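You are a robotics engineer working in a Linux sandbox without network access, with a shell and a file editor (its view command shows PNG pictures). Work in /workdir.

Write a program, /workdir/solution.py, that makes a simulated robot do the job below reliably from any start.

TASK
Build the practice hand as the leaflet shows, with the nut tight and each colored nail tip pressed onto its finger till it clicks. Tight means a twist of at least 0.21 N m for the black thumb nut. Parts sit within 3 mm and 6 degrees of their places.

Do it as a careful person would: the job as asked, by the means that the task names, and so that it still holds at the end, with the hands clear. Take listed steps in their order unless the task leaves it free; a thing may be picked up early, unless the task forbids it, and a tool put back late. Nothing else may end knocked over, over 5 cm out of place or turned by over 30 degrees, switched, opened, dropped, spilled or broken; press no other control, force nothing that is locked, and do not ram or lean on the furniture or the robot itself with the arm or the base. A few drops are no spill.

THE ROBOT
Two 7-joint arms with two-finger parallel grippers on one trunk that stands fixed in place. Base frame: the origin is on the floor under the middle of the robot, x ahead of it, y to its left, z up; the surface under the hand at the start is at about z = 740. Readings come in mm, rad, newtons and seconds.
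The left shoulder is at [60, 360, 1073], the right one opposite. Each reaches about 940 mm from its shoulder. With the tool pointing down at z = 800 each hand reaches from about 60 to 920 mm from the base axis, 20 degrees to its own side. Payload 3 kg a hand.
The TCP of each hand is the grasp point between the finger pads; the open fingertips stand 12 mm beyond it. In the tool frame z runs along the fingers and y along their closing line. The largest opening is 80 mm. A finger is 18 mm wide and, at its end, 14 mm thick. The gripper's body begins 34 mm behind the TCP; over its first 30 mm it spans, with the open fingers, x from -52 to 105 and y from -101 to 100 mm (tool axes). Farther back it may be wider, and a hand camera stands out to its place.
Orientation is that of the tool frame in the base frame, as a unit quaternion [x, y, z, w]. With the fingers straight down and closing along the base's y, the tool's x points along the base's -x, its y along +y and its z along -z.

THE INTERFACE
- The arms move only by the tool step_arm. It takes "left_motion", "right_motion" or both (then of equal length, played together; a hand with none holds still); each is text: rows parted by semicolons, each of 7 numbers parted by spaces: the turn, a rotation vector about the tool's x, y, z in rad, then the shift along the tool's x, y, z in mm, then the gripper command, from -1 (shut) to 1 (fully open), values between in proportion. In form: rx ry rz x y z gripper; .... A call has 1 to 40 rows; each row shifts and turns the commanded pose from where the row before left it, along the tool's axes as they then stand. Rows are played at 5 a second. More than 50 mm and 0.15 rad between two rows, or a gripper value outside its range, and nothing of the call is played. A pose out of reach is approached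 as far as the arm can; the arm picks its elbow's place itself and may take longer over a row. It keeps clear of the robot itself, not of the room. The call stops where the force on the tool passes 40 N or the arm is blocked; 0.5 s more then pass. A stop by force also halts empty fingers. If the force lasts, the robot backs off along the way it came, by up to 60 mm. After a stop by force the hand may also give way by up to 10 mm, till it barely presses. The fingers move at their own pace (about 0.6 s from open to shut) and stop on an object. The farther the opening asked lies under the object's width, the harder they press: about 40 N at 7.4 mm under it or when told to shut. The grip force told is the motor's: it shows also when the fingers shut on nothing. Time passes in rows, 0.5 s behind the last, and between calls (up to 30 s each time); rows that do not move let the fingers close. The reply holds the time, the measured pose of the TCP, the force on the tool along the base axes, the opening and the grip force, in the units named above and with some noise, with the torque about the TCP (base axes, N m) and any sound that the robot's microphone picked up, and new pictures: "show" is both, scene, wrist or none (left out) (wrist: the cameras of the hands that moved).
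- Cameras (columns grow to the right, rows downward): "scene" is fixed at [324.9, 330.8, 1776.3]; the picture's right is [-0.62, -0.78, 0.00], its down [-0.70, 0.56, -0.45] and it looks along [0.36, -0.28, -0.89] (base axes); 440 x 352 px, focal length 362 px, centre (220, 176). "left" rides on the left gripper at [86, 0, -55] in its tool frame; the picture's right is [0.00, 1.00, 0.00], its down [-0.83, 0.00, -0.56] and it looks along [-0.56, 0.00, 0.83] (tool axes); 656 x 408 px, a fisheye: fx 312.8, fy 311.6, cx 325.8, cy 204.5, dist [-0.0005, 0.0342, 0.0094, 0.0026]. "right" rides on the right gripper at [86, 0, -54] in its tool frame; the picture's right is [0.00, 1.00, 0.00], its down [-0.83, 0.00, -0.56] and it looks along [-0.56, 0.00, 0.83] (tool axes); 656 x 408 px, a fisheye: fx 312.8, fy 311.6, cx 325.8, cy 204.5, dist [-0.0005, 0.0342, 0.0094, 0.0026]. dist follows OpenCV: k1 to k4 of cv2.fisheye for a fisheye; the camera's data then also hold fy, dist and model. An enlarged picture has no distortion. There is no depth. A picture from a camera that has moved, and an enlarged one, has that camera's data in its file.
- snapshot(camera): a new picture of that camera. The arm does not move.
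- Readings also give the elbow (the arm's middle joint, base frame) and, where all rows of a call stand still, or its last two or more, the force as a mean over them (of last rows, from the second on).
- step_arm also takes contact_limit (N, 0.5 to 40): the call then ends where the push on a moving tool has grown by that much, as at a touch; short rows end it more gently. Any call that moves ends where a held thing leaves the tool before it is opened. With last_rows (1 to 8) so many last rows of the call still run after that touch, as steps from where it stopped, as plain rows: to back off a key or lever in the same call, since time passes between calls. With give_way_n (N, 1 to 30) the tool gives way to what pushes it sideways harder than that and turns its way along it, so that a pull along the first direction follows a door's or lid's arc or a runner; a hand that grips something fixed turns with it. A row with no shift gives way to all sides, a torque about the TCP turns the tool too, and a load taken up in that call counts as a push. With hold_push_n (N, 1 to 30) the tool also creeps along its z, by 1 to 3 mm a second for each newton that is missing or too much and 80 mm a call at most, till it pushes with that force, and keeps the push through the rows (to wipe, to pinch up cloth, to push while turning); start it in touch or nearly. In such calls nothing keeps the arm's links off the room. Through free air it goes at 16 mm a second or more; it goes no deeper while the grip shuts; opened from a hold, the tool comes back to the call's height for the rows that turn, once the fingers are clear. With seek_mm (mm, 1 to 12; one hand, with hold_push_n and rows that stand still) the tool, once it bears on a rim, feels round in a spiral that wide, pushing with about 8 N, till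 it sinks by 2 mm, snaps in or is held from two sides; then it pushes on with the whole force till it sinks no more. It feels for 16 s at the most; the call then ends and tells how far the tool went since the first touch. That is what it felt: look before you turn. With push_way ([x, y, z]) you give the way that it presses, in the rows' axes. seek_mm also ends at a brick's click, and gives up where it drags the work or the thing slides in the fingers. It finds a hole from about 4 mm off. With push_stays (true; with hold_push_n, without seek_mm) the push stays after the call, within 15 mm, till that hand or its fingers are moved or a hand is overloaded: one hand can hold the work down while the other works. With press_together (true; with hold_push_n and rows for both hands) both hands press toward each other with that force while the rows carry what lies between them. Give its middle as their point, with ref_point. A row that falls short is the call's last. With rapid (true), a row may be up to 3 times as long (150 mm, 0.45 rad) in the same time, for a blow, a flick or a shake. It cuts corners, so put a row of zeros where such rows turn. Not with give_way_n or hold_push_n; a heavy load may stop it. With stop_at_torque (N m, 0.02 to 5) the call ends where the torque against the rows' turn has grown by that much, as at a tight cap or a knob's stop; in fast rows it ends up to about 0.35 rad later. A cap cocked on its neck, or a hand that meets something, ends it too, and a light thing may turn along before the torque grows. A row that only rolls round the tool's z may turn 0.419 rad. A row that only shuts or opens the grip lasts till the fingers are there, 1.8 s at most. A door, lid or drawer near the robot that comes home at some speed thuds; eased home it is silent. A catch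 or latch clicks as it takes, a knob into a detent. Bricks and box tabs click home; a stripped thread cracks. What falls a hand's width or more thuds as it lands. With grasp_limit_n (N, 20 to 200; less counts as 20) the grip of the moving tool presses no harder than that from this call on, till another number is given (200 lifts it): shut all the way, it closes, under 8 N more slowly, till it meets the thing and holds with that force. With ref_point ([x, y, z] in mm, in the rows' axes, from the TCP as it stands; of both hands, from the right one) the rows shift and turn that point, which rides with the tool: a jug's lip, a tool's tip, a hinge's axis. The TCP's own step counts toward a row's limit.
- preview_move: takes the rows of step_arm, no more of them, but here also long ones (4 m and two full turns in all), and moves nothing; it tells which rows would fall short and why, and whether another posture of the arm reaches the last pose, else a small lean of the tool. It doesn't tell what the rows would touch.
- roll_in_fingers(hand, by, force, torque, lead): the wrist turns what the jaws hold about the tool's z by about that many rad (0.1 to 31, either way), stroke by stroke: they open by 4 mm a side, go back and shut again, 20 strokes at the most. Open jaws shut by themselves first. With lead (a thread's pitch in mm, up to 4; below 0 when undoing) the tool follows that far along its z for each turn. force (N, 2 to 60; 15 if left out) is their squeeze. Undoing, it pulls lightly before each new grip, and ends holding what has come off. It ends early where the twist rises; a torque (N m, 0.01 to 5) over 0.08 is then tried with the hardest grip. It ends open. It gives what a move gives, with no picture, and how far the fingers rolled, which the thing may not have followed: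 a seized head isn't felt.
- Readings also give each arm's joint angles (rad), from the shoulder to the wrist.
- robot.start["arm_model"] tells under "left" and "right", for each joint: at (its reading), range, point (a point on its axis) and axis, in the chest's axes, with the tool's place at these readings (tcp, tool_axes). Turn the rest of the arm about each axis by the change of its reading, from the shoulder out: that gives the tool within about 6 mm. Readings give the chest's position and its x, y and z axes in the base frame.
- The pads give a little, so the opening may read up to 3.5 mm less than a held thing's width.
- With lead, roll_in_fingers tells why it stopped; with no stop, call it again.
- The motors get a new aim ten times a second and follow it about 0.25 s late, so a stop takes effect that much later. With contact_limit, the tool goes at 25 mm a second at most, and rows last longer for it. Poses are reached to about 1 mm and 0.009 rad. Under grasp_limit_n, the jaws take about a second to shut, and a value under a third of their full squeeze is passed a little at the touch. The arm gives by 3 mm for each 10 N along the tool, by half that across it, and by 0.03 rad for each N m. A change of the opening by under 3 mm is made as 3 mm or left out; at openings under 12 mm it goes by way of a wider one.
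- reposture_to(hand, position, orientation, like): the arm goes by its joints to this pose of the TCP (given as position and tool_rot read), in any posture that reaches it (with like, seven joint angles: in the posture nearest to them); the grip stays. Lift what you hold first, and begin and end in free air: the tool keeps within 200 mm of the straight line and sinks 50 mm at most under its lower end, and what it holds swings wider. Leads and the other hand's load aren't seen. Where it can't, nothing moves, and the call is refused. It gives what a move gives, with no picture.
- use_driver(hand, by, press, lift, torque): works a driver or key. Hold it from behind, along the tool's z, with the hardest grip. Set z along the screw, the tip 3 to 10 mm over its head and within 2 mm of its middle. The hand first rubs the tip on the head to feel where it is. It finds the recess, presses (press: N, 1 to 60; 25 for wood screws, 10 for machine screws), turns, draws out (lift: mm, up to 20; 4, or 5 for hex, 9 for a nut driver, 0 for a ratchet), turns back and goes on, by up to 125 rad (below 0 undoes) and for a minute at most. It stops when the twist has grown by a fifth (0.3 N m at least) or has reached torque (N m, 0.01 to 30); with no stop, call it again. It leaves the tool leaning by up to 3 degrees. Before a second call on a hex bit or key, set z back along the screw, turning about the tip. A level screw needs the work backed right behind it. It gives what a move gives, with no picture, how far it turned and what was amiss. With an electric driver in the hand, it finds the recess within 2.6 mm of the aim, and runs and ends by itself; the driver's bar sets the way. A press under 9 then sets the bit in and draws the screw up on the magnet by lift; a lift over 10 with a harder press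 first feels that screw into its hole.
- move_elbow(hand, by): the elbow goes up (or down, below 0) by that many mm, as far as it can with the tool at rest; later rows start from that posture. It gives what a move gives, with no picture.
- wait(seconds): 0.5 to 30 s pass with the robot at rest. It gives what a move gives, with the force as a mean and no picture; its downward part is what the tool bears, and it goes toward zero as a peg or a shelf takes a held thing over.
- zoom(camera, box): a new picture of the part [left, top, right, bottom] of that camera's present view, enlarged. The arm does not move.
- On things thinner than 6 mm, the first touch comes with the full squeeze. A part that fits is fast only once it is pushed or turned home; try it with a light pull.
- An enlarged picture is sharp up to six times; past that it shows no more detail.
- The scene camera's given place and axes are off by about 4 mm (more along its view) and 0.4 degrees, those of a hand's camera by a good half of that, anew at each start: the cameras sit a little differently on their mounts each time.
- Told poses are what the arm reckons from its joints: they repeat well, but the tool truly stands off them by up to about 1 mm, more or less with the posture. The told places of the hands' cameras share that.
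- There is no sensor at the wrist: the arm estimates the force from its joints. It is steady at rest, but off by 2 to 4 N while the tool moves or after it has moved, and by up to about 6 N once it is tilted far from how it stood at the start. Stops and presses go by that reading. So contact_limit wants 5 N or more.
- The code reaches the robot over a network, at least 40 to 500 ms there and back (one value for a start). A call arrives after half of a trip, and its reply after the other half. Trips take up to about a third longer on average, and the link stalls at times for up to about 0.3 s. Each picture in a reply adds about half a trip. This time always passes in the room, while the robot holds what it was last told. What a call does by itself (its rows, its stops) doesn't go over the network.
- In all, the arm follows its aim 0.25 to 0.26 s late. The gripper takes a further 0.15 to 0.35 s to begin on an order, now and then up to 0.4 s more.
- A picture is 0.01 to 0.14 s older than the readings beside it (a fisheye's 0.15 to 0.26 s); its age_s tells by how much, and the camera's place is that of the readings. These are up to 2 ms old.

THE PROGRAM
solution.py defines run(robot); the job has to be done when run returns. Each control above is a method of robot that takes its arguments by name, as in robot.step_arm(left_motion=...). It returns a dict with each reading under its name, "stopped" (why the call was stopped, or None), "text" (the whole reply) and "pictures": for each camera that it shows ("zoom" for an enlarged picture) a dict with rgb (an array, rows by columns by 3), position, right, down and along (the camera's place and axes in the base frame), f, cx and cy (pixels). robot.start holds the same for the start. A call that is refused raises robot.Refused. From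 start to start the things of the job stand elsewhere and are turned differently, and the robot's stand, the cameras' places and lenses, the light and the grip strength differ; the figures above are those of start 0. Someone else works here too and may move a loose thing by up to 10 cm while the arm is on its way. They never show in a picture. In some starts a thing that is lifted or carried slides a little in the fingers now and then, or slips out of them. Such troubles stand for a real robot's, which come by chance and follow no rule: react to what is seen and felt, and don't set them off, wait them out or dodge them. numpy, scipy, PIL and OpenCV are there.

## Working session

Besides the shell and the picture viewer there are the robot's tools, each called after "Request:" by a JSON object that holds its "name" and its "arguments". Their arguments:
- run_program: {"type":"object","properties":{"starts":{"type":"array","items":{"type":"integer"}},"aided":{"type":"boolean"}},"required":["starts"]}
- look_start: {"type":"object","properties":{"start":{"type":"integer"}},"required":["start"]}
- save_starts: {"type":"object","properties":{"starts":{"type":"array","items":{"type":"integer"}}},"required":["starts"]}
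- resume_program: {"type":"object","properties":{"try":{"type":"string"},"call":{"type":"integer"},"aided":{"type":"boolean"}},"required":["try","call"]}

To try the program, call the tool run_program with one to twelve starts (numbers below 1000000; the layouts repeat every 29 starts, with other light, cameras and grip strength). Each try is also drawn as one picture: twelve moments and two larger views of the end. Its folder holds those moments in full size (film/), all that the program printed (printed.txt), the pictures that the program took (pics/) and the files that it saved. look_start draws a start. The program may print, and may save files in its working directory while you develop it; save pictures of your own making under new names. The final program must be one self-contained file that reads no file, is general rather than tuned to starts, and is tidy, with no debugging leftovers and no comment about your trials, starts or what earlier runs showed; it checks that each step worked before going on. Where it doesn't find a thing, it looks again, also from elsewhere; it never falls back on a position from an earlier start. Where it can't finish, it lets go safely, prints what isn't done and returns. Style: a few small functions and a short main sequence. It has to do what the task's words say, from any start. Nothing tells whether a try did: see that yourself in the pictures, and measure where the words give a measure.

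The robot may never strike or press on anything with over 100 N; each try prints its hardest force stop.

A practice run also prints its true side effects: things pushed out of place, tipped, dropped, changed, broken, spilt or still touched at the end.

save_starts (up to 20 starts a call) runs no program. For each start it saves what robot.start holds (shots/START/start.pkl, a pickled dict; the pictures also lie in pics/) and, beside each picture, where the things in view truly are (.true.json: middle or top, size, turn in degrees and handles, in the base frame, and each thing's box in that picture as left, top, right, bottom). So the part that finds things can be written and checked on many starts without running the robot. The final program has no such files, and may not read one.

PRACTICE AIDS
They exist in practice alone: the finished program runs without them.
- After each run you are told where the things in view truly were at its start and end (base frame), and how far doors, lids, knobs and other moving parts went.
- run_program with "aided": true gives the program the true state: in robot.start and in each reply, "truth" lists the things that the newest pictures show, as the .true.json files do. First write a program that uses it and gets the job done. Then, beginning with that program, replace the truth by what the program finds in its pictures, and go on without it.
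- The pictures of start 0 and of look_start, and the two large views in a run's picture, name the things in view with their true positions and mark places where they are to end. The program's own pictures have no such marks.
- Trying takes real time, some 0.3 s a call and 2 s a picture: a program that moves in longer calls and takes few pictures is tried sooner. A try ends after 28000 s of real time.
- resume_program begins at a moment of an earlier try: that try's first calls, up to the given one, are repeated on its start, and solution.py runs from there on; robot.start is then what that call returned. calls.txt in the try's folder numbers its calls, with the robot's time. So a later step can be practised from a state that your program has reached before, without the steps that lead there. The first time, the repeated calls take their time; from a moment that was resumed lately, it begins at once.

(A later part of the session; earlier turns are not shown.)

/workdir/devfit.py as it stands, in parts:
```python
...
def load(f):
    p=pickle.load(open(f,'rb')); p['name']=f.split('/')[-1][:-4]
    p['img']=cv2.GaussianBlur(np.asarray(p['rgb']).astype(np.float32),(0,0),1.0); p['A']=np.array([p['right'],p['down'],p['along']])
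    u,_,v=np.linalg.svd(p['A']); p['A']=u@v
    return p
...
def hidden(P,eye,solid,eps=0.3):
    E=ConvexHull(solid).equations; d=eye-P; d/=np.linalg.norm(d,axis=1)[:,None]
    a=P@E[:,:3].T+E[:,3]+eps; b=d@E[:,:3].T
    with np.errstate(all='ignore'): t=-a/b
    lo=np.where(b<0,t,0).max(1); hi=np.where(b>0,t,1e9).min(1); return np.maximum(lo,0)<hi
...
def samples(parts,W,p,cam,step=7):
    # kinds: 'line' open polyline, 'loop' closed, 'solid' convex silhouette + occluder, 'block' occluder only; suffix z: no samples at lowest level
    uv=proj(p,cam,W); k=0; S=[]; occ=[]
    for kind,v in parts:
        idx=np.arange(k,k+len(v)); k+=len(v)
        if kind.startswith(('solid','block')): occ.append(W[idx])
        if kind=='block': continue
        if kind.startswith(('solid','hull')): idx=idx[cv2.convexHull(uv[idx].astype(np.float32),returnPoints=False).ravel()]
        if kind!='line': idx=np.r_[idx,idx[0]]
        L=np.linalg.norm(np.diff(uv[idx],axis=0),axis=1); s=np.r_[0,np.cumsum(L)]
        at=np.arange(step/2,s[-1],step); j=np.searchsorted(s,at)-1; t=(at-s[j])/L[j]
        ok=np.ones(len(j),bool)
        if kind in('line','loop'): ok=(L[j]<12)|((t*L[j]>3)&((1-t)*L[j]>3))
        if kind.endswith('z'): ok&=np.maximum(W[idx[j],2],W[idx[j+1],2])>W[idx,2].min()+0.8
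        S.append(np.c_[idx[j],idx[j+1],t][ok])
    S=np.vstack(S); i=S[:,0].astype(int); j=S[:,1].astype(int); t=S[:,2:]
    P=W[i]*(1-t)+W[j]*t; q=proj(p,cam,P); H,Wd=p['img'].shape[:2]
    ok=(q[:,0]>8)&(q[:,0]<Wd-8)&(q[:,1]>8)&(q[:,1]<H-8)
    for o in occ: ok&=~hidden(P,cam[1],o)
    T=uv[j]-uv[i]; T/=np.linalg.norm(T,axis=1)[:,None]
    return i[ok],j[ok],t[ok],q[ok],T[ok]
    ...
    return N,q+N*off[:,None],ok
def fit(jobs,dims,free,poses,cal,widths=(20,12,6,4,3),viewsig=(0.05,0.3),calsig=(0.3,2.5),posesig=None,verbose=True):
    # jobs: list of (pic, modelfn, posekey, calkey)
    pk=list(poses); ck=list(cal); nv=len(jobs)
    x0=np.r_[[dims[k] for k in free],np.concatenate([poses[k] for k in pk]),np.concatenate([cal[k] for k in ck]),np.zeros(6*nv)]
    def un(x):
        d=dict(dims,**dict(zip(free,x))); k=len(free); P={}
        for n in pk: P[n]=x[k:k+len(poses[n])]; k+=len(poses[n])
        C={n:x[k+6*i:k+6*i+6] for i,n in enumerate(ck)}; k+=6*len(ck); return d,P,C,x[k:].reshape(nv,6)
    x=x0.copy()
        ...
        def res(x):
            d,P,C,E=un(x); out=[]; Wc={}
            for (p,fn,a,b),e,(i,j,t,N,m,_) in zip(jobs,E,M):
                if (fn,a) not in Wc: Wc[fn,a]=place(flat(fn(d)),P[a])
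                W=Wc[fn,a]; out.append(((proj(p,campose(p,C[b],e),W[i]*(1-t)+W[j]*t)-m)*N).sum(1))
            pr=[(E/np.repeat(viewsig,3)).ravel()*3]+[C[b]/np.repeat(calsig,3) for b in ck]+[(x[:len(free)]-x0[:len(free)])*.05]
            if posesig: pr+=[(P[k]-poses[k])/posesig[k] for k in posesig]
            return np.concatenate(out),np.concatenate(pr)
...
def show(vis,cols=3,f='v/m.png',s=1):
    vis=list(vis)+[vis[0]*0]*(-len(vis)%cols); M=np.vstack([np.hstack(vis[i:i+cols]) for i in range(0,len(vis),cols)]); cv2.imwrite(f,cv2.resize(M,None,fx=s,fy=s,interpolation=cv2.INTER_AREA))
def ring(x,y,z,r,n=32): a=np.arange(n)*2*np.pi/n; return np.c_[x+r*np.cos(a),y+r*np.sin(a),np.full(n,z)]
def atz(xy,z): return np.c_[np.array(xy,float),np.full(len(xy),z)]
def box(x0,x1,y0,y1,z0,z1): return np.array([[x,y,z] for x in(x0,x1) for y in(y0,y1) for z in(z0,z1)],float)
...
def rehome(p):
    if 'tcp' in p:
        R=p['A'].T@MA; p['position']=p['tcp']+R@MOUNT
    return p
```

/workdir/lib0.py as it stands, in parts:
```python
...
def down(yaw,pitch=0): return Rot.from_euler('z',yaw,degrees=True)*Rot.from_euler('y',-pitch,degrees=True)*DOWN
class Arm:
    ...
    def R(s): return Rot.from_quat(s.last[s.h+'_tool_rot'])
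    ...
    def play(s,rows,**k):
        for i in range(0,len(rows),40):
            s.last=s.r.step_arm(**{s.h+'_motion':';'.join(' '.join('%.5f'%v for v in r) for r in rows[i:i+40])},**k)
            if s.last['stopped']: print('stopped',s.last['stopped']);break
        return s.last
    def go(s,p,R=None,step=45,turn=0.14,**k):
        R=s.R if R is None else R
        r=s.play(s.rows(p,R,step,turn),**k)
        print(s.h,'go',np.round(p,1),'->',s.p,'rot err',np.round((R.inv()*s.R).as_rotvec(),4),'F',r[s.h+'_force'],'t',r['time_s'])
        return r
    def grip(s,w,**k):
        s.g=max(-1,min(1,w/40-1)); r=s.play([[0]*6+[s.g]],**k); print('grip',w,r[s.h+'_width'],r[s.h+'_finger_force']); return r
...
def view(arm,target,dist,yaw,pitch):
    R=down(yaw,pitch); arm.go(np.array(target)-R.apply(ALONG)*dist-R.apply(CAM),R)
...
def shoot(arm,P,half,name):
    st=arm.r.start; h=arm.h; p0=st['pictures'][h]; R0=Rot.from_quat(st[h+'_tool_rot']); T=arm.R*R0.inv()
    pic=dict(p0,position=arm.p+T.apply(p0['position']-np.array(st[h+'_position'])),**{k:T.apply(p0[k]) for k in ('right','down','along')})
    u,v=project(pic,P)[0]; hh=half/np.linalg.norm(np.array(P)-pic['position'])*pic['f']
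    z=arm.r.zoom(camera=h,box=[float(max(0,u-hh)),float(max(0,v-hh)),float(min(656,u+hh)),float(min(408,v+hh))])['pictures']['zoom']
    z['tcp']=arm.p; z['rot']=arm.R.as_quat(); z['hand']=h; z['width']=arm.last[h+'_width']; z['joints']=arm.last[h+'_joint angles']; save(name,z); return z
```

View /workdir/v/m.png

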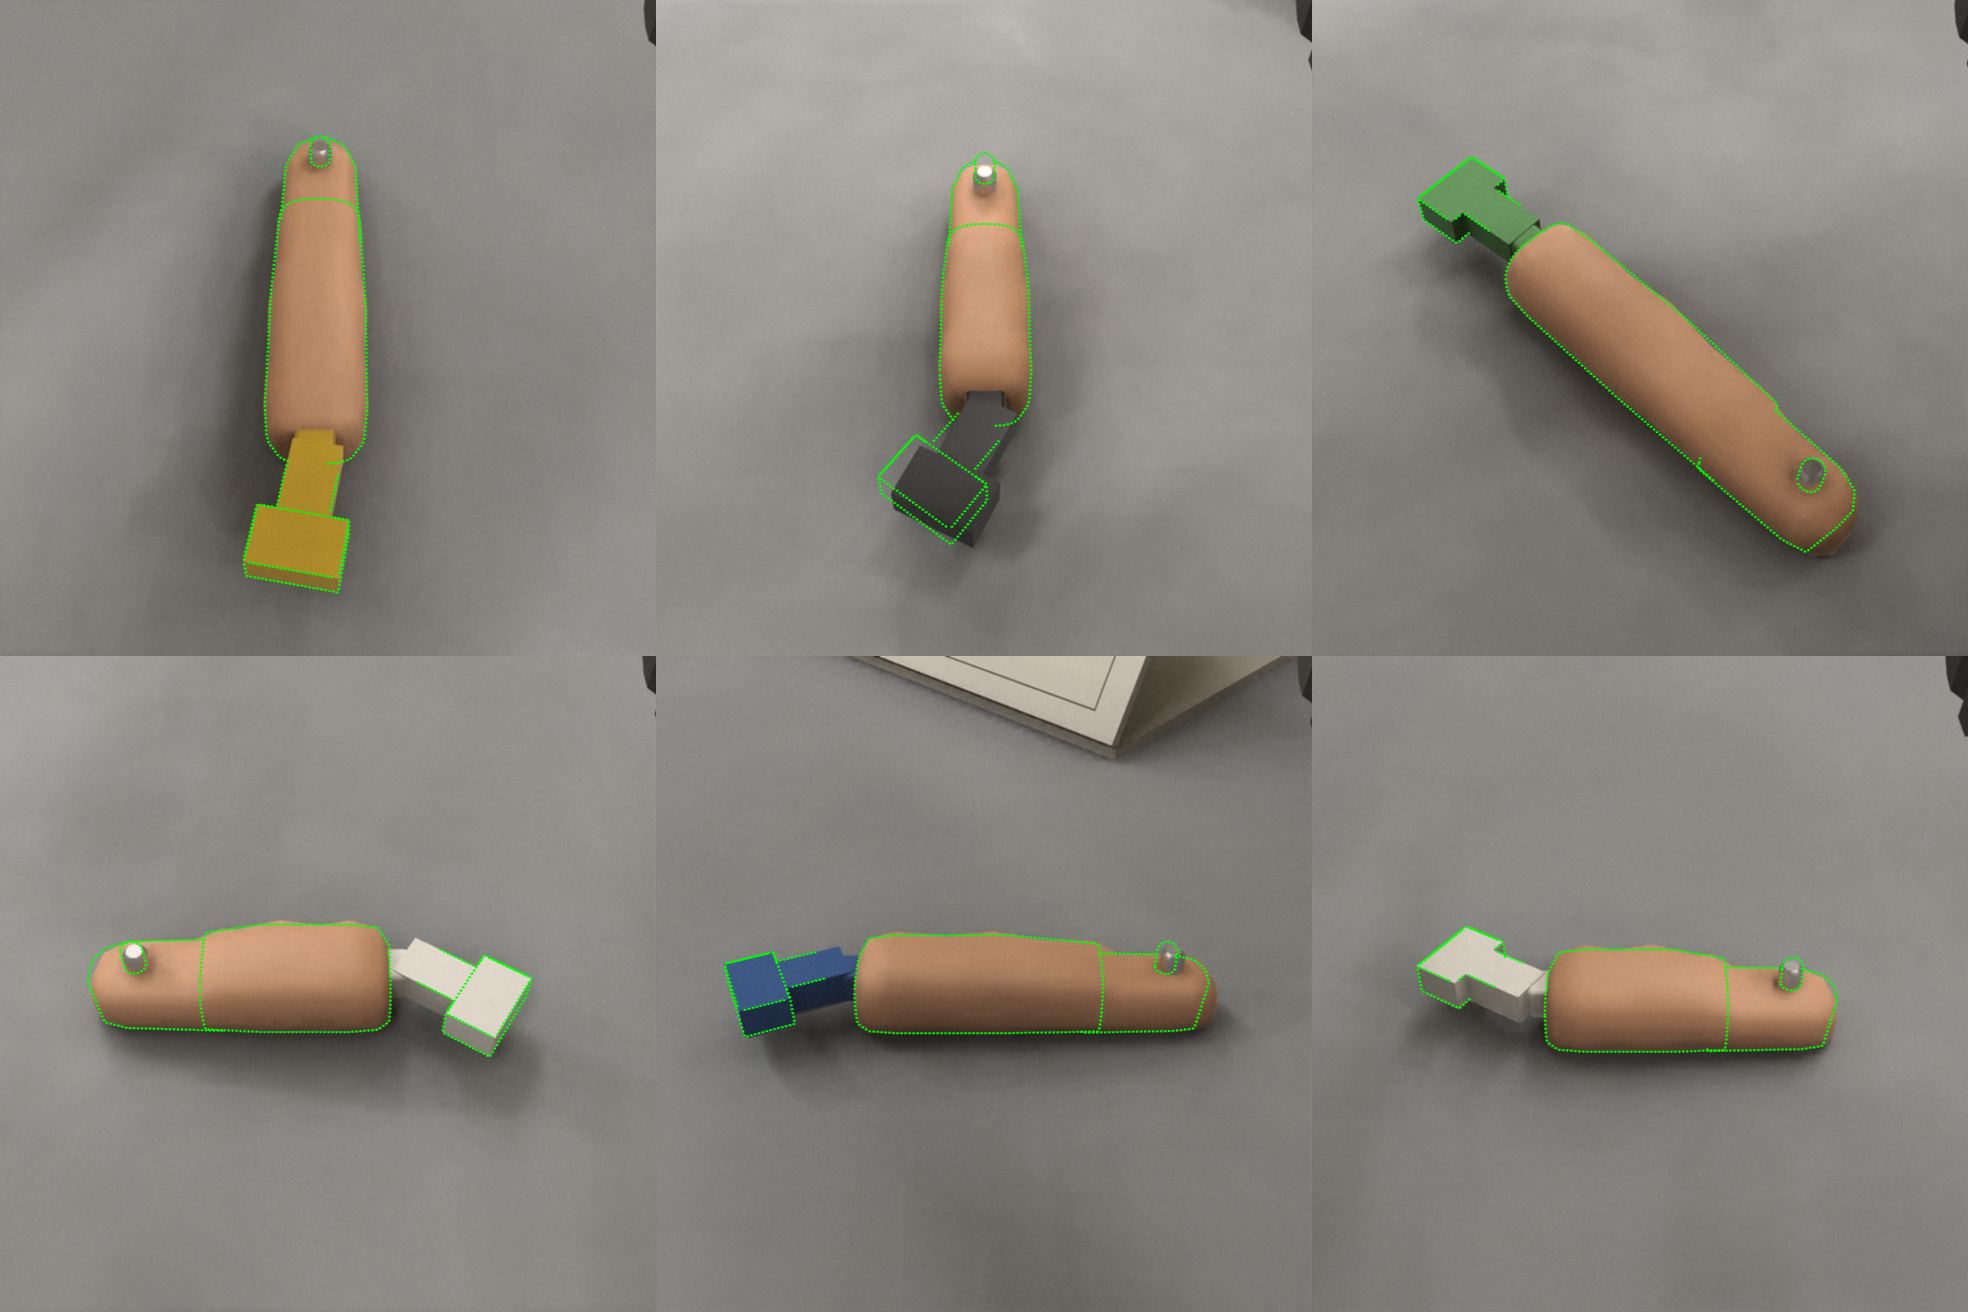

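```bash
cd /workdir; python - <<'E'
s=open('devfit.py').read()
s=s.replace("""        if kind.startswith(('solid','block')): occ.append(W[idx])
""","""        me=len(occ) if kind.startswith('solid') else -1
        if kind.startswith(('solid','block')): occ.append(W[idx])
""").replace("S.append(np.c_[idx[j],idx[j+1],t][ok])","S.append(np.c_[idx[j],idx[j+1],t,np.full(len(t),me)][ok])").replace("t=S[:,2:]","t=S[:,2:3]; own=S[:,3]").replace("for o in occ: ok&=~hidden(P,cam[1],o)","for k,o in enumerate(occ): ok&=~hidden(P,cam[1],o,np.where((own==k)|(own<0),.3,-.3)[:,None])")
s=s.replace("[C[b]/np.repeat(calsig,3) for b in ck]","[(C[b]-(cal[b] if hold else 0))/np.repeat(calsig,3) for b in ck]").replace("posesig=None,","posesig=None,hold=False,")
open('devfit.py','w').write(s)
E
cat > fit_fing.py <<'E'
from devfit import *
g=lambda n:sorted(glob.glob('runs/005_start0/%s_*.pkl'%n))
def sect(x,w,z0,z1,e,n=24):
    a=np.arange(n)*2*np.pi/n; c,s=np.cos(a),np.sin(a)
    return np.c_[np.full(n,x),w*np.sign(c)*abs(c)**e,(z0+z1)/2+(z1-z0)/2*np.sign(s)*abs(s)**e]
def finger(n):
    def f(d):
        L,W,e=d[n+'L'],d[n+'W'],d['e']; R=Rot.from_euler('z',-d[n+'a'],degrees=True)
        hw,nw,x0=d['hw'],d['nw'],d['x0']; x1=x0+9
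        T=atz([(1,nw),(x0,nw),(x0,hw),(x1,hw),(x1,-hw),(x0,-hw),(x0,-nw),(1,-nw)],d['tz'])
        P=[('line',R.apply(T)),('solid',R.apply(box(x0,x1,-hw,hw,d['tb'],d['tz']))),('block',R.apply(box(0,x0+8,-nw,nw,d['tb'],d['tz'])))]
        s0=-d['s0']; px=s0-L+d[n+'p']; P+=[('solid',np.vstack([ring(px,0,d['bed'],d['pr'],16),ring(px,0,d['pz']-1,d['pr'],16),ring(px,0,d['pz'],d['pt'],16)]))]
        st=[0,1.5,6,.25*L,.385*L,.53*L,L-21,L-17,L-6,L-2,L]
        S=[sect(s0-x,W*d['w%d'%i],d.get('b%d'%i,0),d.get('t%d'%i,d['bed']),e) for i,x in enumerate(st)]
        return P+[('solid',np.vstack(S[a:b+1])) for a,b in((0,3),(3,5),(5,7),(7,10))]
    return f
D=dict(e=.73,hw=7,nw=4,x0=12,tz=13.5,tb=7,bed=12.3,pr=2,pz=17.5,pt=1.3,s0=2,b0=2,b1=.5,b9=1,b10=4,t0=13,t1=16,t2=17.3,t3=16.3,t4=17.3,t5=15.8,t6=15.3,t9=11.5,t10=9)
for i,w in enumerate([.7,.92,1,.96,1,.94,.9,.88,.82,.62,.25]): D['w%d'%i]=w
F=dict(ring=(67,8.5,10,7.7,[633.8,-49,124.6]),little=(53.5,7.8,28,7.2,[533.5,-71.3,-30]),middle=(73,8.5,-6,7.4,[451.3,61.5,200.9]),thumb=(52,9.1,32,8.3,[729.2,-286.3,4]),index=(64.5,8.5,-22,8,[818.3,-183.2,147.8]))
P={}
for n,(L,W,a,p,c) in F.items():
    D.update({n+'L':L,n+'W':W,n+'a':a,n+'p':p}); P[n]=np.array([c[0],c[1],737.5,c[2]])
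FN={n:finger(n) for n in F}
if __name__=='__main__':
    C={'R':np.array([-0.13,-0.12,0.01,-2.75,-1.15,-1.2])}
    jobs=[(rehome(load(f)),FN[n],n,'R') for n in F for f in g(n)]
    for f in sorted(glob.glob('runs/004_start0/*_a.pkl')):
        n=f.split('/')[-1][:-6]
        if n in F: jobs.append((load(f),FN[n],n,'R'))
    d,P,_,E,vis=fit(jobs,D,[],P,C,widths=(20,16,12,8),calsig=(.002,.01),hold=True,viewsig=(.02,.15))
    d,P,C,E,vis=fit(jobs,D,[k for k in D if k not in('w2',)],P,C,widths=(8,8,6,4,3,3),calsig=(.002,.01),hold=True,viewsig=(.02,.15))
    show([vis[i] for i in (0,5,10,15,20,24)]); pickle.dump((d,P,C),open('fing.pkl','wb'))
E
time python fit_fing.py
```

```text
n 4651 med 0.97 inl 0.51
{}
{'ring': array([633.82, -49.33, 736.76, 124.91]), 'little': array([534.91, -70.68, 736.43, -28.39]), 'middle': array([451.38,  61.63, 736.69, 200.38]), 'thumb': array([ 729.24, -285.51,  736.52,    5.74]), 'index': array([ 818.84, -182.35,  736.58,  146.5 ])}
{'R': array([-0.14, -0.12,  0.01, -2.75, -1.06, -1.17])}
view err rms [0.02 0.   0.   0.1  0.4  0.04]
n 4217 med 0.25 inl 0.83
{'e': 0.74, 'hw': 7.03, 'nw': 4.05, 'x0': 9.0, 'tz': 13.48, 'tb': 7.39, 'bed': 12.48, 'pr': 2.21, 'pz': 16.3, 'pt': 1.6, 's0': 5.03, 'b0': 0.47, 'b1': 0.68, 'b9': 0.36, 'b10': 8.61, 't0': 12.45, 't1': 15.28, 't2': 17.59, 't3': 16.53, 't4': 17.49, 't5': 15.78, 't6': 15.5, 't9': 11.54, 't10': 10.37, 'w0': 0.72, 'w1': 0.91, 'w3': 0.96, 'w4': 1.01, 'w5': 0.91, 'w6': 0.92, 'w7': 0.86, 'w8': 0.83, 'w9': 0.73, 'w10': 0.38, 'ringL': 67.66, 'ringW': 8.68, 'ringa': 9.96, 'ringp': 7.71, 'littleL': 53.58, 'littleW': 8.01, 'littlea': 26.95, 'littlep': 7.63, 'middleL': 73.39, 'middleW': 8.71, 'middlea': -6.05, 'middlep': 7.56, 'thumbL': 51.5, 'thumbW': 9.31, 'thumba': 31.97, 'thumbp': 7.6, 'indexL': 65.43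, 'indexW': 8.71, 'indexa': -21.97, 'indexp': 7.54}
{'ring': array([632.25, -46.46, 736.17, 124.45]), 'little': array([536.7 , -73.22, 735.63, -30.25]), 'middle': array([448.46,  60.42, 735.97, 200.63]), 'thumb': array([ 732.31, -286.29,  735.64,    3.84]), 'index': array([ 815.78, -181.49,  735.79,  147.63])}
{'R': array([-0.13, -0.12,  0.01, -2.75, -1.13, -1.2 ])}
view err rms [0.01 0.   0.   0.06 0.16 0.01]
real	0m6.991s
user	0m10.002s
sys	0m0.176s
```

View /workdir/v/m.png

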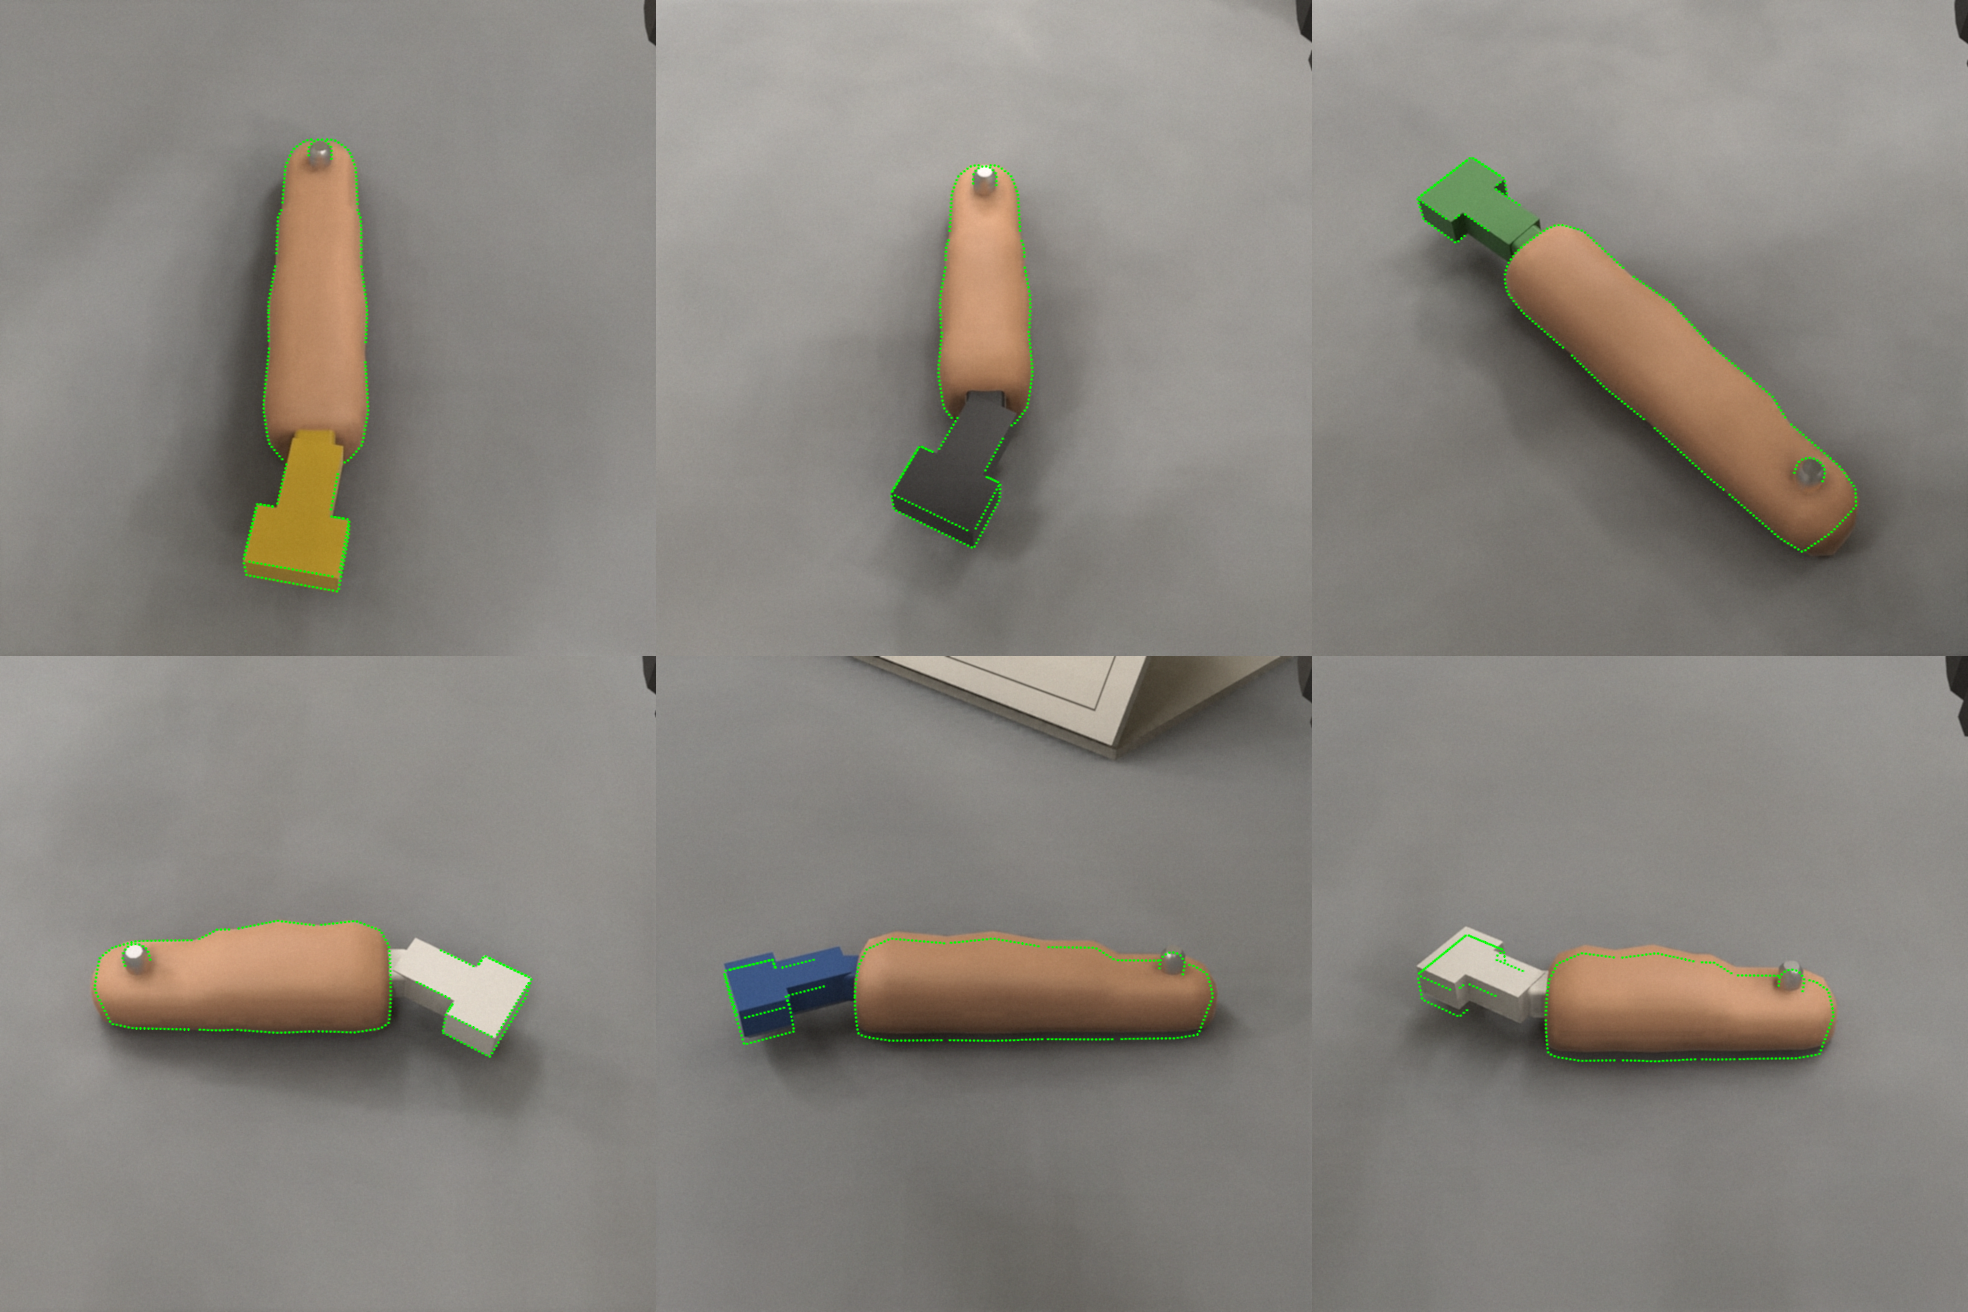

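```bash
cd /workdir; cat > fit_fing2.py <<'E'
from fit_fing import *
import fit_stand as fs
d,P,C=pickle.load(open('fing.pkl','rb')); ds,Ps,_=pickle.load(open('stand.pkl','rb'))
d.update(b10=3.5,t10=9,b9=1,b0=2,w10=.35,x0=9,hw=7.03,nw=4.03,s0=5,ringa=10,littlea=27,middlea=-6,thumba=32,indexa=-22)
ds.update(pt=2.3,ph=27.5,pc=1.5,pr=3.5,r=3); d.update({k:v for k,v in ds.items() if k not in d and k!='pz'})
stand=lambda d:fs.stand(dict(ds))
up=np.array([0,0,0,0,.5623,-.8269]); C['R']+=up*3.8
for n in P: P[n][2]=739.6
jobs=[(rehome(load(f)),FN[n],n,'R') for n in F for f in g(n)]
for f in sorted(glob.glob('runs/004_start0/*_a.pkl')+glob.glob('runs/004_start0/*_top.pkl')):
    n=f.split('/')[-1].split('_')[0]
    if n in F: jobs.append((load(f),FN[n],n,'R'))
d,P,C,E,vis=fit(jobs,d,[],P,C,widths=(12,8,6,4),viewsig=(.03,.2),calsig=(.3,5))
free=[k for k in D if k not in('w2','x0','hw','nw','s0') and k[-1]!='a']
d,P,C,E,vis=fit(jobs,d,free,P,C,widths=(6,6,4,3,3),viewsig=(.03,.2),calsig=(.3,5))
show([vis[i] for i in (10,20,28)]); pickle.dump((d,P,C),open('fing2.pkl','wb'))
E
python fit_fing2.py
cat > fit_nail.py <<'E'
from devfit import *
g=lambda n:sorted(glob.glob('runs/005_start0/%s_*.pkl'%n))
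def half(x,w,z0,z1,e,n=13):
    a=np.linspace(0,np.pi,n); c,s=np.cos(a),np.sin(a)
    return np.c_[np.full(n,x),w*np.sign(c)*abs(c)**e,z0+(z1-z0)*abs(s)**e]
def nail(d):
    return [('solid',np.vstack([half(d['x%d'%i],d['w%d'%i],d.get('b%d'%i,0),d['t%d'%i],d['e']) for i in range(7)]))]
D=dict(e=.6)
for i,(x,w,t) in enumerate([(13.5,6,3),(12,7.5,6.3),(5,8,7),(-2.5,8,7),(-8.5,6,6),(-12,3.5,4),(-13.5,1.2,2)]): D.update({'x%d'%i:x,'w%d'%i:w,'t%d'%i:t})
if __name__=='__main__':
    C={'L':np.array([0.12,0.22,-0.17,-0.78,1.92,0.49])+np.array([0,0,0,0,.5623,-.8269])*-2.4}
    P={'n':np.array([768.5,414.5,758.,0])}
    jobs=[(rehome(load(f)),nail,'n','L') for f in g('nail')]
    d,P,_,E,vis=fit(jobs,D,[],P,C,widths=(25,20,16,12,8),calsig=(.002,.01),hold=True,viewsig=(.02,.15))
    d,P,_,E,vis=fit(jobs,D,[k for k in D if k!='x0'],P,C,widths=(12,8,6,4,3,3),calsig=(.002,.01),hold=True,viewsig=(.02,.15))
    show([v[150:550,130:530] for v in vis],4,'v/m2.png'); pickle.dump((d,P,C),open('nail.pkl','wb'))
E
python fit_nail.py
```

```text
n 5412 med 0.24 inl 0.9
{}
{'ring': array([632.24, -46.56, 740.76, 124.59]), 'little': array([536.84, -73.03, 740.68, -30.04]), 'middle': array([448.55,  60.44, 740.76, 200.85]), 'thumb': array([ 732.27, -286.21,  740.68,    4.03]), 'index': array([ 815.89, -181.63,  740.73,  147.76])}
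{'R': array([ 0.09, -0.03, -0.13, -3.03,  2.21, -4.71])}
view err rms [0.01 0.01 0.   0.11 0.21 0.04]
n 5418 med 0.23 inl 0.93
{'e': 0.75, 'tz': 13.61, 'tb': 7.49, 'bed': 12.53, 'pr': 2.23, 'pz': 16.24, 'pt': 1.54, 'b0': 0.23, 'b1': 0.27, 'b9': -0.07, 'b10': 5.68, 't0': 12.53, 't1': 15.53, 't2': 17.68, 't3': 16.72, 't4': 17.64, 't5': 15.88, 't6': 15.51, 't9': 11.49, 't10': 9.81, 'w0': 0.71, 'w1': 0.91, 'w3': 0.96, 'w4': 1.01, 'w5': 0.91, 'w6': 0.92, 'w7': 0.86, 'w8': 0.83, 'w9': 0.7, 'w10': 0.46, 'ringL': 67.7, 'ringW': 8.7, 'ringp': 7.85, 'littleL': 53.86, 'littleW': 7.99, 'littlep': 7.96, 'middleL': 73.85, 'middleW': 8.72, 'middlep': 8.14, 'thumbL': 51.85, 'thumbW': 9.29, 'thumbp': 7.97, 'indexL': 65.66, 'indexW': 8.7, 'indexp': 7.86}
{'ring': array([632.25, -46.54, 740.73, 124.56]), 'little': array([536.87, -73.06, 740.65, -30.09]), 'middle': array([448.54,  60.43, 740.72, 200.83]), 'thumb': array([ 732.29, -286.22,  740.65,    4.  ]), 'index': array([ 815.89, -181.62,  740.75,  147.74])}
{'R': array([ 0.14, -0.04, -0.1 , -3.01,  2.4 , -4.92])}
view err rms [0.01 0.01 0.   0.1  0.2  0.03]
n 816 med 1.51 inl 0.34
{}
{'n': array([768.15, 415.38, 758.12,  -0.11])}
{'L': array([ 0.12,  0.22, -0.17, -0.78,  0.59,  2.49])}
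view err rms [0.   0.   0.   0.1  0.09 0.03]
n 818 med 0.2 inl 0.89
{'e': 0.64, 'w0': 5.59, 't0': 5.04, 'x1': 11.86, 'w1': 7.58, 't1': 7.16, 'x2': 6.07, 'w2': 7.96, 't2': 7.81, 'x3': -3.01, 'w3': 7.81, 't3': 7.4, 'x4': -9.13, 'w4': 6.17, 't4': 5.71, 'x5': -13.08, 'w5': 3.29, 't5': 3.53, 'x6': -14.26, 'w6': 0.93, 't6': 2.11}
{'n': array([768.14, 415.33, 757.77,   0.16])}
{'L': array([ 0.12,  0.22, -0.17, -0.78,  0.57,  2.47])}
view err rms [0.   0.   0.   0.08 0.1  0.01]
```

View /workdir/v/m2.png

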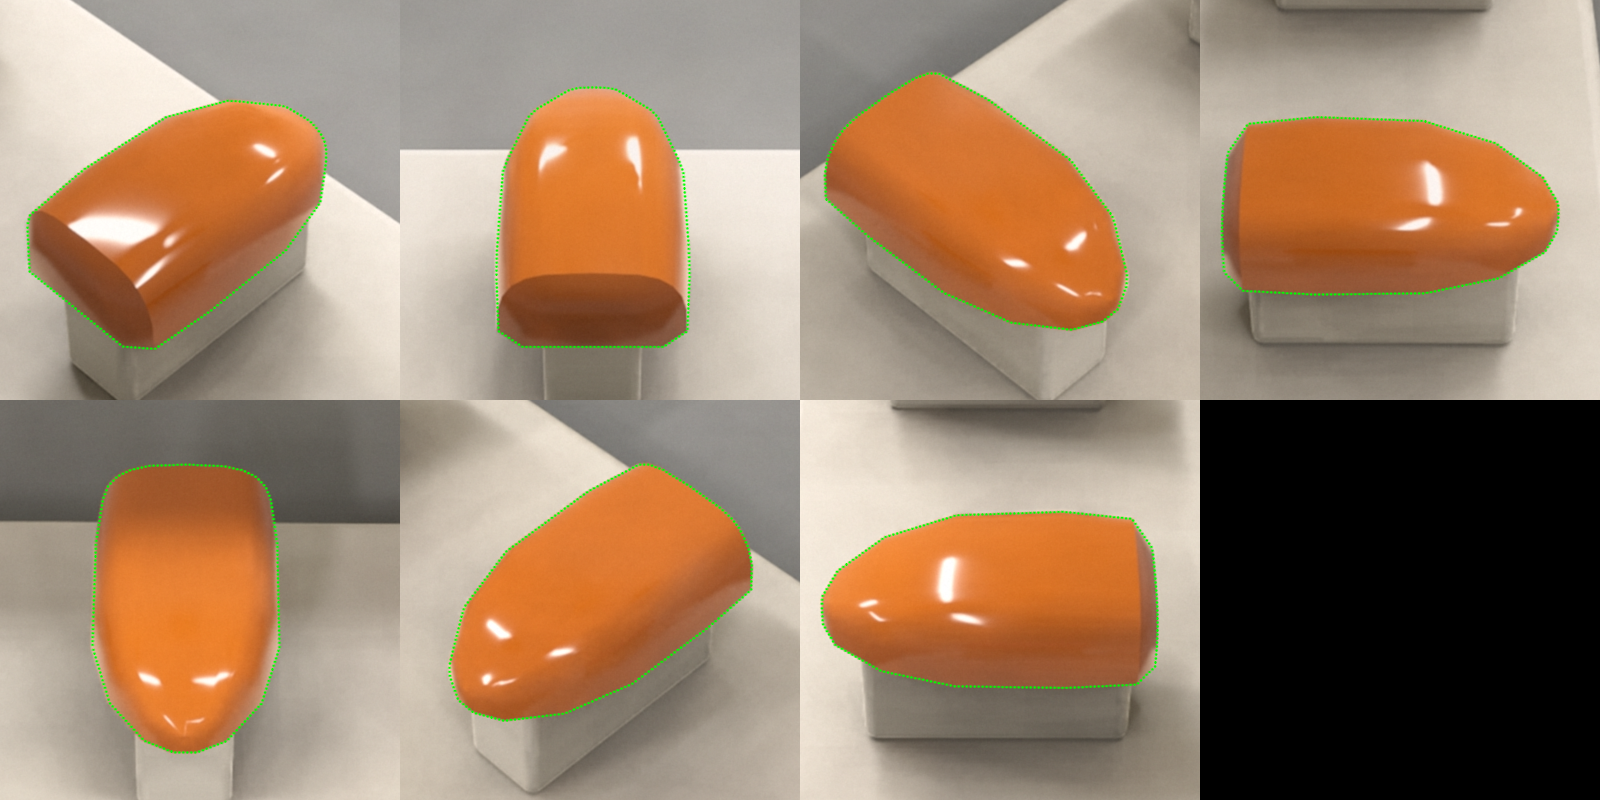

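```bash
cd /workdir; cat > exp1.py <<'E'
def run(robot):
    np.set_printoptions(precision=2,suppress=True,linewidth=200)
    L=Arm(robot,'left');Rr=Arm(robot,'right')
    a=L; R=down(0); p0=np.array([560,300,800.]); a.go(p0,R)
    def pr(t): print(t,a.p-p0,(a.R*R.inv()).as_rotvec()*1000,a.last['left_force'],a.last['time_s'])
    def mv(d,r=(0,0,0),n=1,**k): a.play([[*R.inv().apply(r),*R.inv().apply(d),a.g]]*n,**k)
    for i in range(2): mv([0,0,0]); pr('zero')
    a.last=robot.wait(seconds=2); pr('wait')
    for ax in range(2):
        for s in (1,1,1,1,1,-1,-1,-1,-1,-1): mv(np.eye(3)[ax]*.3*s); pr('ax%d %+.1f'%(ax,.3*s))
    for s in (1,1,1,1,-1,-1,-1,-1): mv([0,0,0],[0,0,.003*s]); pr('rz %+d'%(3*s))
    for i in range(5): mv([0,0,-4]); pr('down4')
    for i in range(2): mv([0,0,5],n=2); pr('up10')
    for i in range(2): mv([0,0,-1],n=10); pr('down10 slow')
    mv([0,0,-5],n=4,contact_limit=6); pr('down20 cl')
    mv([0,0,-1],n=15,contact_limit=6); pr('touch'); print(a.last['text'])
    mv([0,0,0],n=3); pr('still')
    for i in range(3): mv([0,0,-1]); pr('press1')
    for i in range(8): mv([0,0,.7]); pr('rise')
    a.go([560,300,850],R); 
    a.grip(26)
    a.go([768.1,415.3,850],R); a.go([768.1,415.3,790],R); shoot(a,[768,415,762],40,'n0'); a.go([768.1,415.3,769.5],R);  shoot(a,[768,415,762],30,'n1')
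    a.grip(0,grasp_limit_n=20); print(a.last['text']); shoot(a,[768,415,762],30,'n2')
    for i in range(5): mv([0,0,1.5]); pr('lift')
    print(a.last['text'])
    a.go([768,415,830],R); shoot(a,a.p-[0,0,8],25,'n3'); shoot(a,[768,415,758],30,'n4')
    view(a,[768,415,758],150,-90,10); a.last=robot.wait(seconds=0.5); shoot(a,[768,415,758],30,'n5')
    a.go([600,300,950],R)
    R2=Rot.from_euler('x',-80,degrees=True)*R; a.go([550,60,960],R2); 
    T=a.p+a.R.apply([0,0,12]); print(T)
    R3=Rot.from_euler('x',50,degrees=True)*down(90); 
    Rr.go([550,-200,1000],down(90)); view(Rr,T,190,90,45); Rr.last=robot.wait(seconds=0.5); shoot(Rr,T,25,'n6')
E
cat lib0.py exp1.py > solution.py
```

```text
(no output)
```

Request:
{"name": "run_program", "arguments": {"starts": [0]}}

```text
start 0: the program ran to its end; ended at 88 s after 81 calls; force stops 0; side effects: whand nail little is still touched; picture: runs/006_start0/film.png
truly, at the start (base frame, mm): practice hand palm middle [651.0, 340.0, 749.0], turned -58.0 degrees; practice hand cover middle [454.0, 380.0, 746.0], turned 32.0 degrees; practice thumb middle [714.0, -290.0, 749.0], turned -86.0 degrees; practice index finger middle [836.0, -197.0, 749.0], turned 58.0 degrees; practice middle finger middle [476.0, 71.0, 749.0], turned 111.0 degrees; practice ring finger middle [648.0, -68.0, 749.0], turned 35.0 degrees; practice little finger middle [518.0, -66.0, 749.0], turned -120.0 degrees; black thumb nut middle [627.0, 461.0, 748.0], turned -142.0 degrees; teal nail tip middle [768.0, 325.0, 762.0], turned -90.0 degrees; red nail tip middle [768.0, 460.0, 762.0], turned -90.0 degrees; pink nail tip middle [768.0, 370.0, 762.0], turned -90.0 degrees; purple nail tip middle [768.0, 280.0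, 762.0], turned -90.0 degrees; orange nail tip middle [768.0, 415.0, 762.0], turned -90.0 degrees; leaflet middle [961.0, 100.0, 873.0], turned -75.0 degrees
truly, at the end (base frame, mm): practice hand palm middle [651.0, 340.0, 749.0], turned -58.0 degrees; practice hand cover middle [454.0, 380.0, 746.0], turned 32.0 degrees; practice thumb middle [714.0, -290.0, 749.0], turned -86.0 degrees; practice index finger middle [836.0, -197.0, 749.0], turned 58.0 degrees; practice middle finger middle [476.0, 71.0, 749.0], turned 111.0 degrees; practice ring finger middle [648.0, -68.0, 749.0], turned 35.0 degrees; practice little finger middle [518.0, -66.0, 749.0], turned -120.0 degrees; black thumb nut middle [627.0, 461.0, 748.0], turned -142.0 degrees; teal nail tip middle [768.0, 325.0, 762.0], turned -90.0 degrees; red nail tip middle [768.0, 460.0, 762.0], turned -90.0 degrees; pink nail tip middle [768.0, 370.0, 762.0], turned -90.0 degrees; purple nail tip middle [768.0, 280.0, 762.0], turned -90.0 degrees; orange nail tip middle [550.0, 53.0, 960.0], turned -92.0 degrees; leaflet middle [961.0, 100.0, 873.0], turned -75.0 degrees; nail tip holder middle [770.0, 370.0, 751.0], turned -90.0 degrees
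0 14.3 18.9
time_s: 65.7
left_position: [767.9, 415.0, 767.9]
left_tool_rot: [0.0, 1.0, 0.0, 0.0]
left_force: [1.4, -0.2, -0.2]
left_mean force: [1.33, -0.16, -0.15]
left_moment: [0.05, 0.15, 0.09]
left_width: 14.3
left_finger_force: 18.9
left_joint angles: [-0.077, 0.913, 0.0, 1.482, 0.0, 0.747, -0.077]
left_elbow: [360.1, 383.0, 1201.2]
right_position: [655.8, -136.0, 1035.8]
right_tool_rot: [0.0, 1.0, 0.0, 0.0]
right_force: [2.9, -0.5, 0.5]
right_mean force: [2.85, -0.44, 0.48]
right_moment: [0.02, 0.26, 0.07]
right_width: 80.1
right_finger_force: 0.0
right_joint angles: [0.278, 0.297, 0.093, 1.766, -0.03, 1.079, 0.38]
right_elbow: [223.0, -306.0, 1351.1]
left joints allow a turn about the tool's z of: [4.014, -2.443]
chest position: [0.0, -0.0, 1073.1]
chest axes: [[1.0, 0.0, 0.0], [0.0, 1.0, 0.0], [0.0, 0.0, 1.0]]
lift [207.7 114.9 -30.8] [0. 0. 0.] [-0.4, 0.9, -2.3] 66.8
lift [207.6 114.9 -28.5] [0. 0. 0.] [-0.5, 1.2, -1.1] 67.7
lift [207.8 114.8 -27.5] [0. 0. 0.] [-0.7, 0.7, -2.7] 68.6
lift [207.7 114.7 -25. ] [0. 0. 0.] [-0.5, 0.4, -2.4] 69.4
lift [207.8 114.8 -24.2] [0. 0. 0.] [0.4, -0.1, -1.7] 70.2
time_s: 70.2
left_position: [767.8, 414.8, 775.8]
left_tool_rot: [0.0, 1.0, 0.0, 0.0]
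left_force: [0.4, -0.1, -1.7]
left_moment: [0.02, 0.01, 0.05]
left_width: 14.3
left_finger_force: 19.4
left_joint angles: [-0.077, 0.897, 0.0, 1.489, 0.0, 0.756, -0.077]
left_elbow: [358.1, 382.9, 1205.9]
right_position: [655.9, -136.0, 1035.7]
right_tool_rot: [0.0, 1.0, 0.0, 0.0]
right_force: [2.9, -0.5, 0.6]
right_moment: [0.0, 0.28, 0.07]
right_width: 80.1
right_finger_force: 0.0
right_joint angles: [0.278, 0.297, 0.093, 1.766, -0.03, 1.08, 0.38]
right_elbow: [223.0, -306.0, 1351.1]
left joints allow a turn about the tool's z of: [4.014, -2.443]
chest position: [0.0, -0.0, 1073.1]
chest axes: [[1.0, 0.0, 0.0], [0.0, 1.0, 0.0], [0.0, 0.0, 1.0]]
left go [768 415 830] -> [767.5 415.6 829.8] rot err [ 0. -0.  0.] F [-0.6, 2.0, -2.9] t 71.3
left go [768.  425.4 826.2] -> [768.5 425.2 826.3] rot err [-0.   -0.   -0.01] F [-1.1, 1.2, -2.1] t 74.8
left go [600 300 950] -> [600.  299.8 949.3] rot err [-0.01 -0.   -0.  ] F [0.3, 2.2, -1.1] t 79.2
left go [550  60 960] -> [549.8  58.7 961.5] rot err [ 0.01  0.   -0.  ] F [0.8, 0.9, -0.5] t 82.1
[549.78  46.87 959.49]
right go [ 550 -200 1000] -> [ 550.1 -200.4  999.5] rot err [ 0.01 -0.   -0.  ] F [2.0, 0.5, -1.1] t 85.2
right go [ 549.8  -40.1 1016.9] -> [ 550.5  -39.9 1017.2] rot err [-0.  0.  0.] F [3.6, 1.1, -0.9] t 87.0
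```

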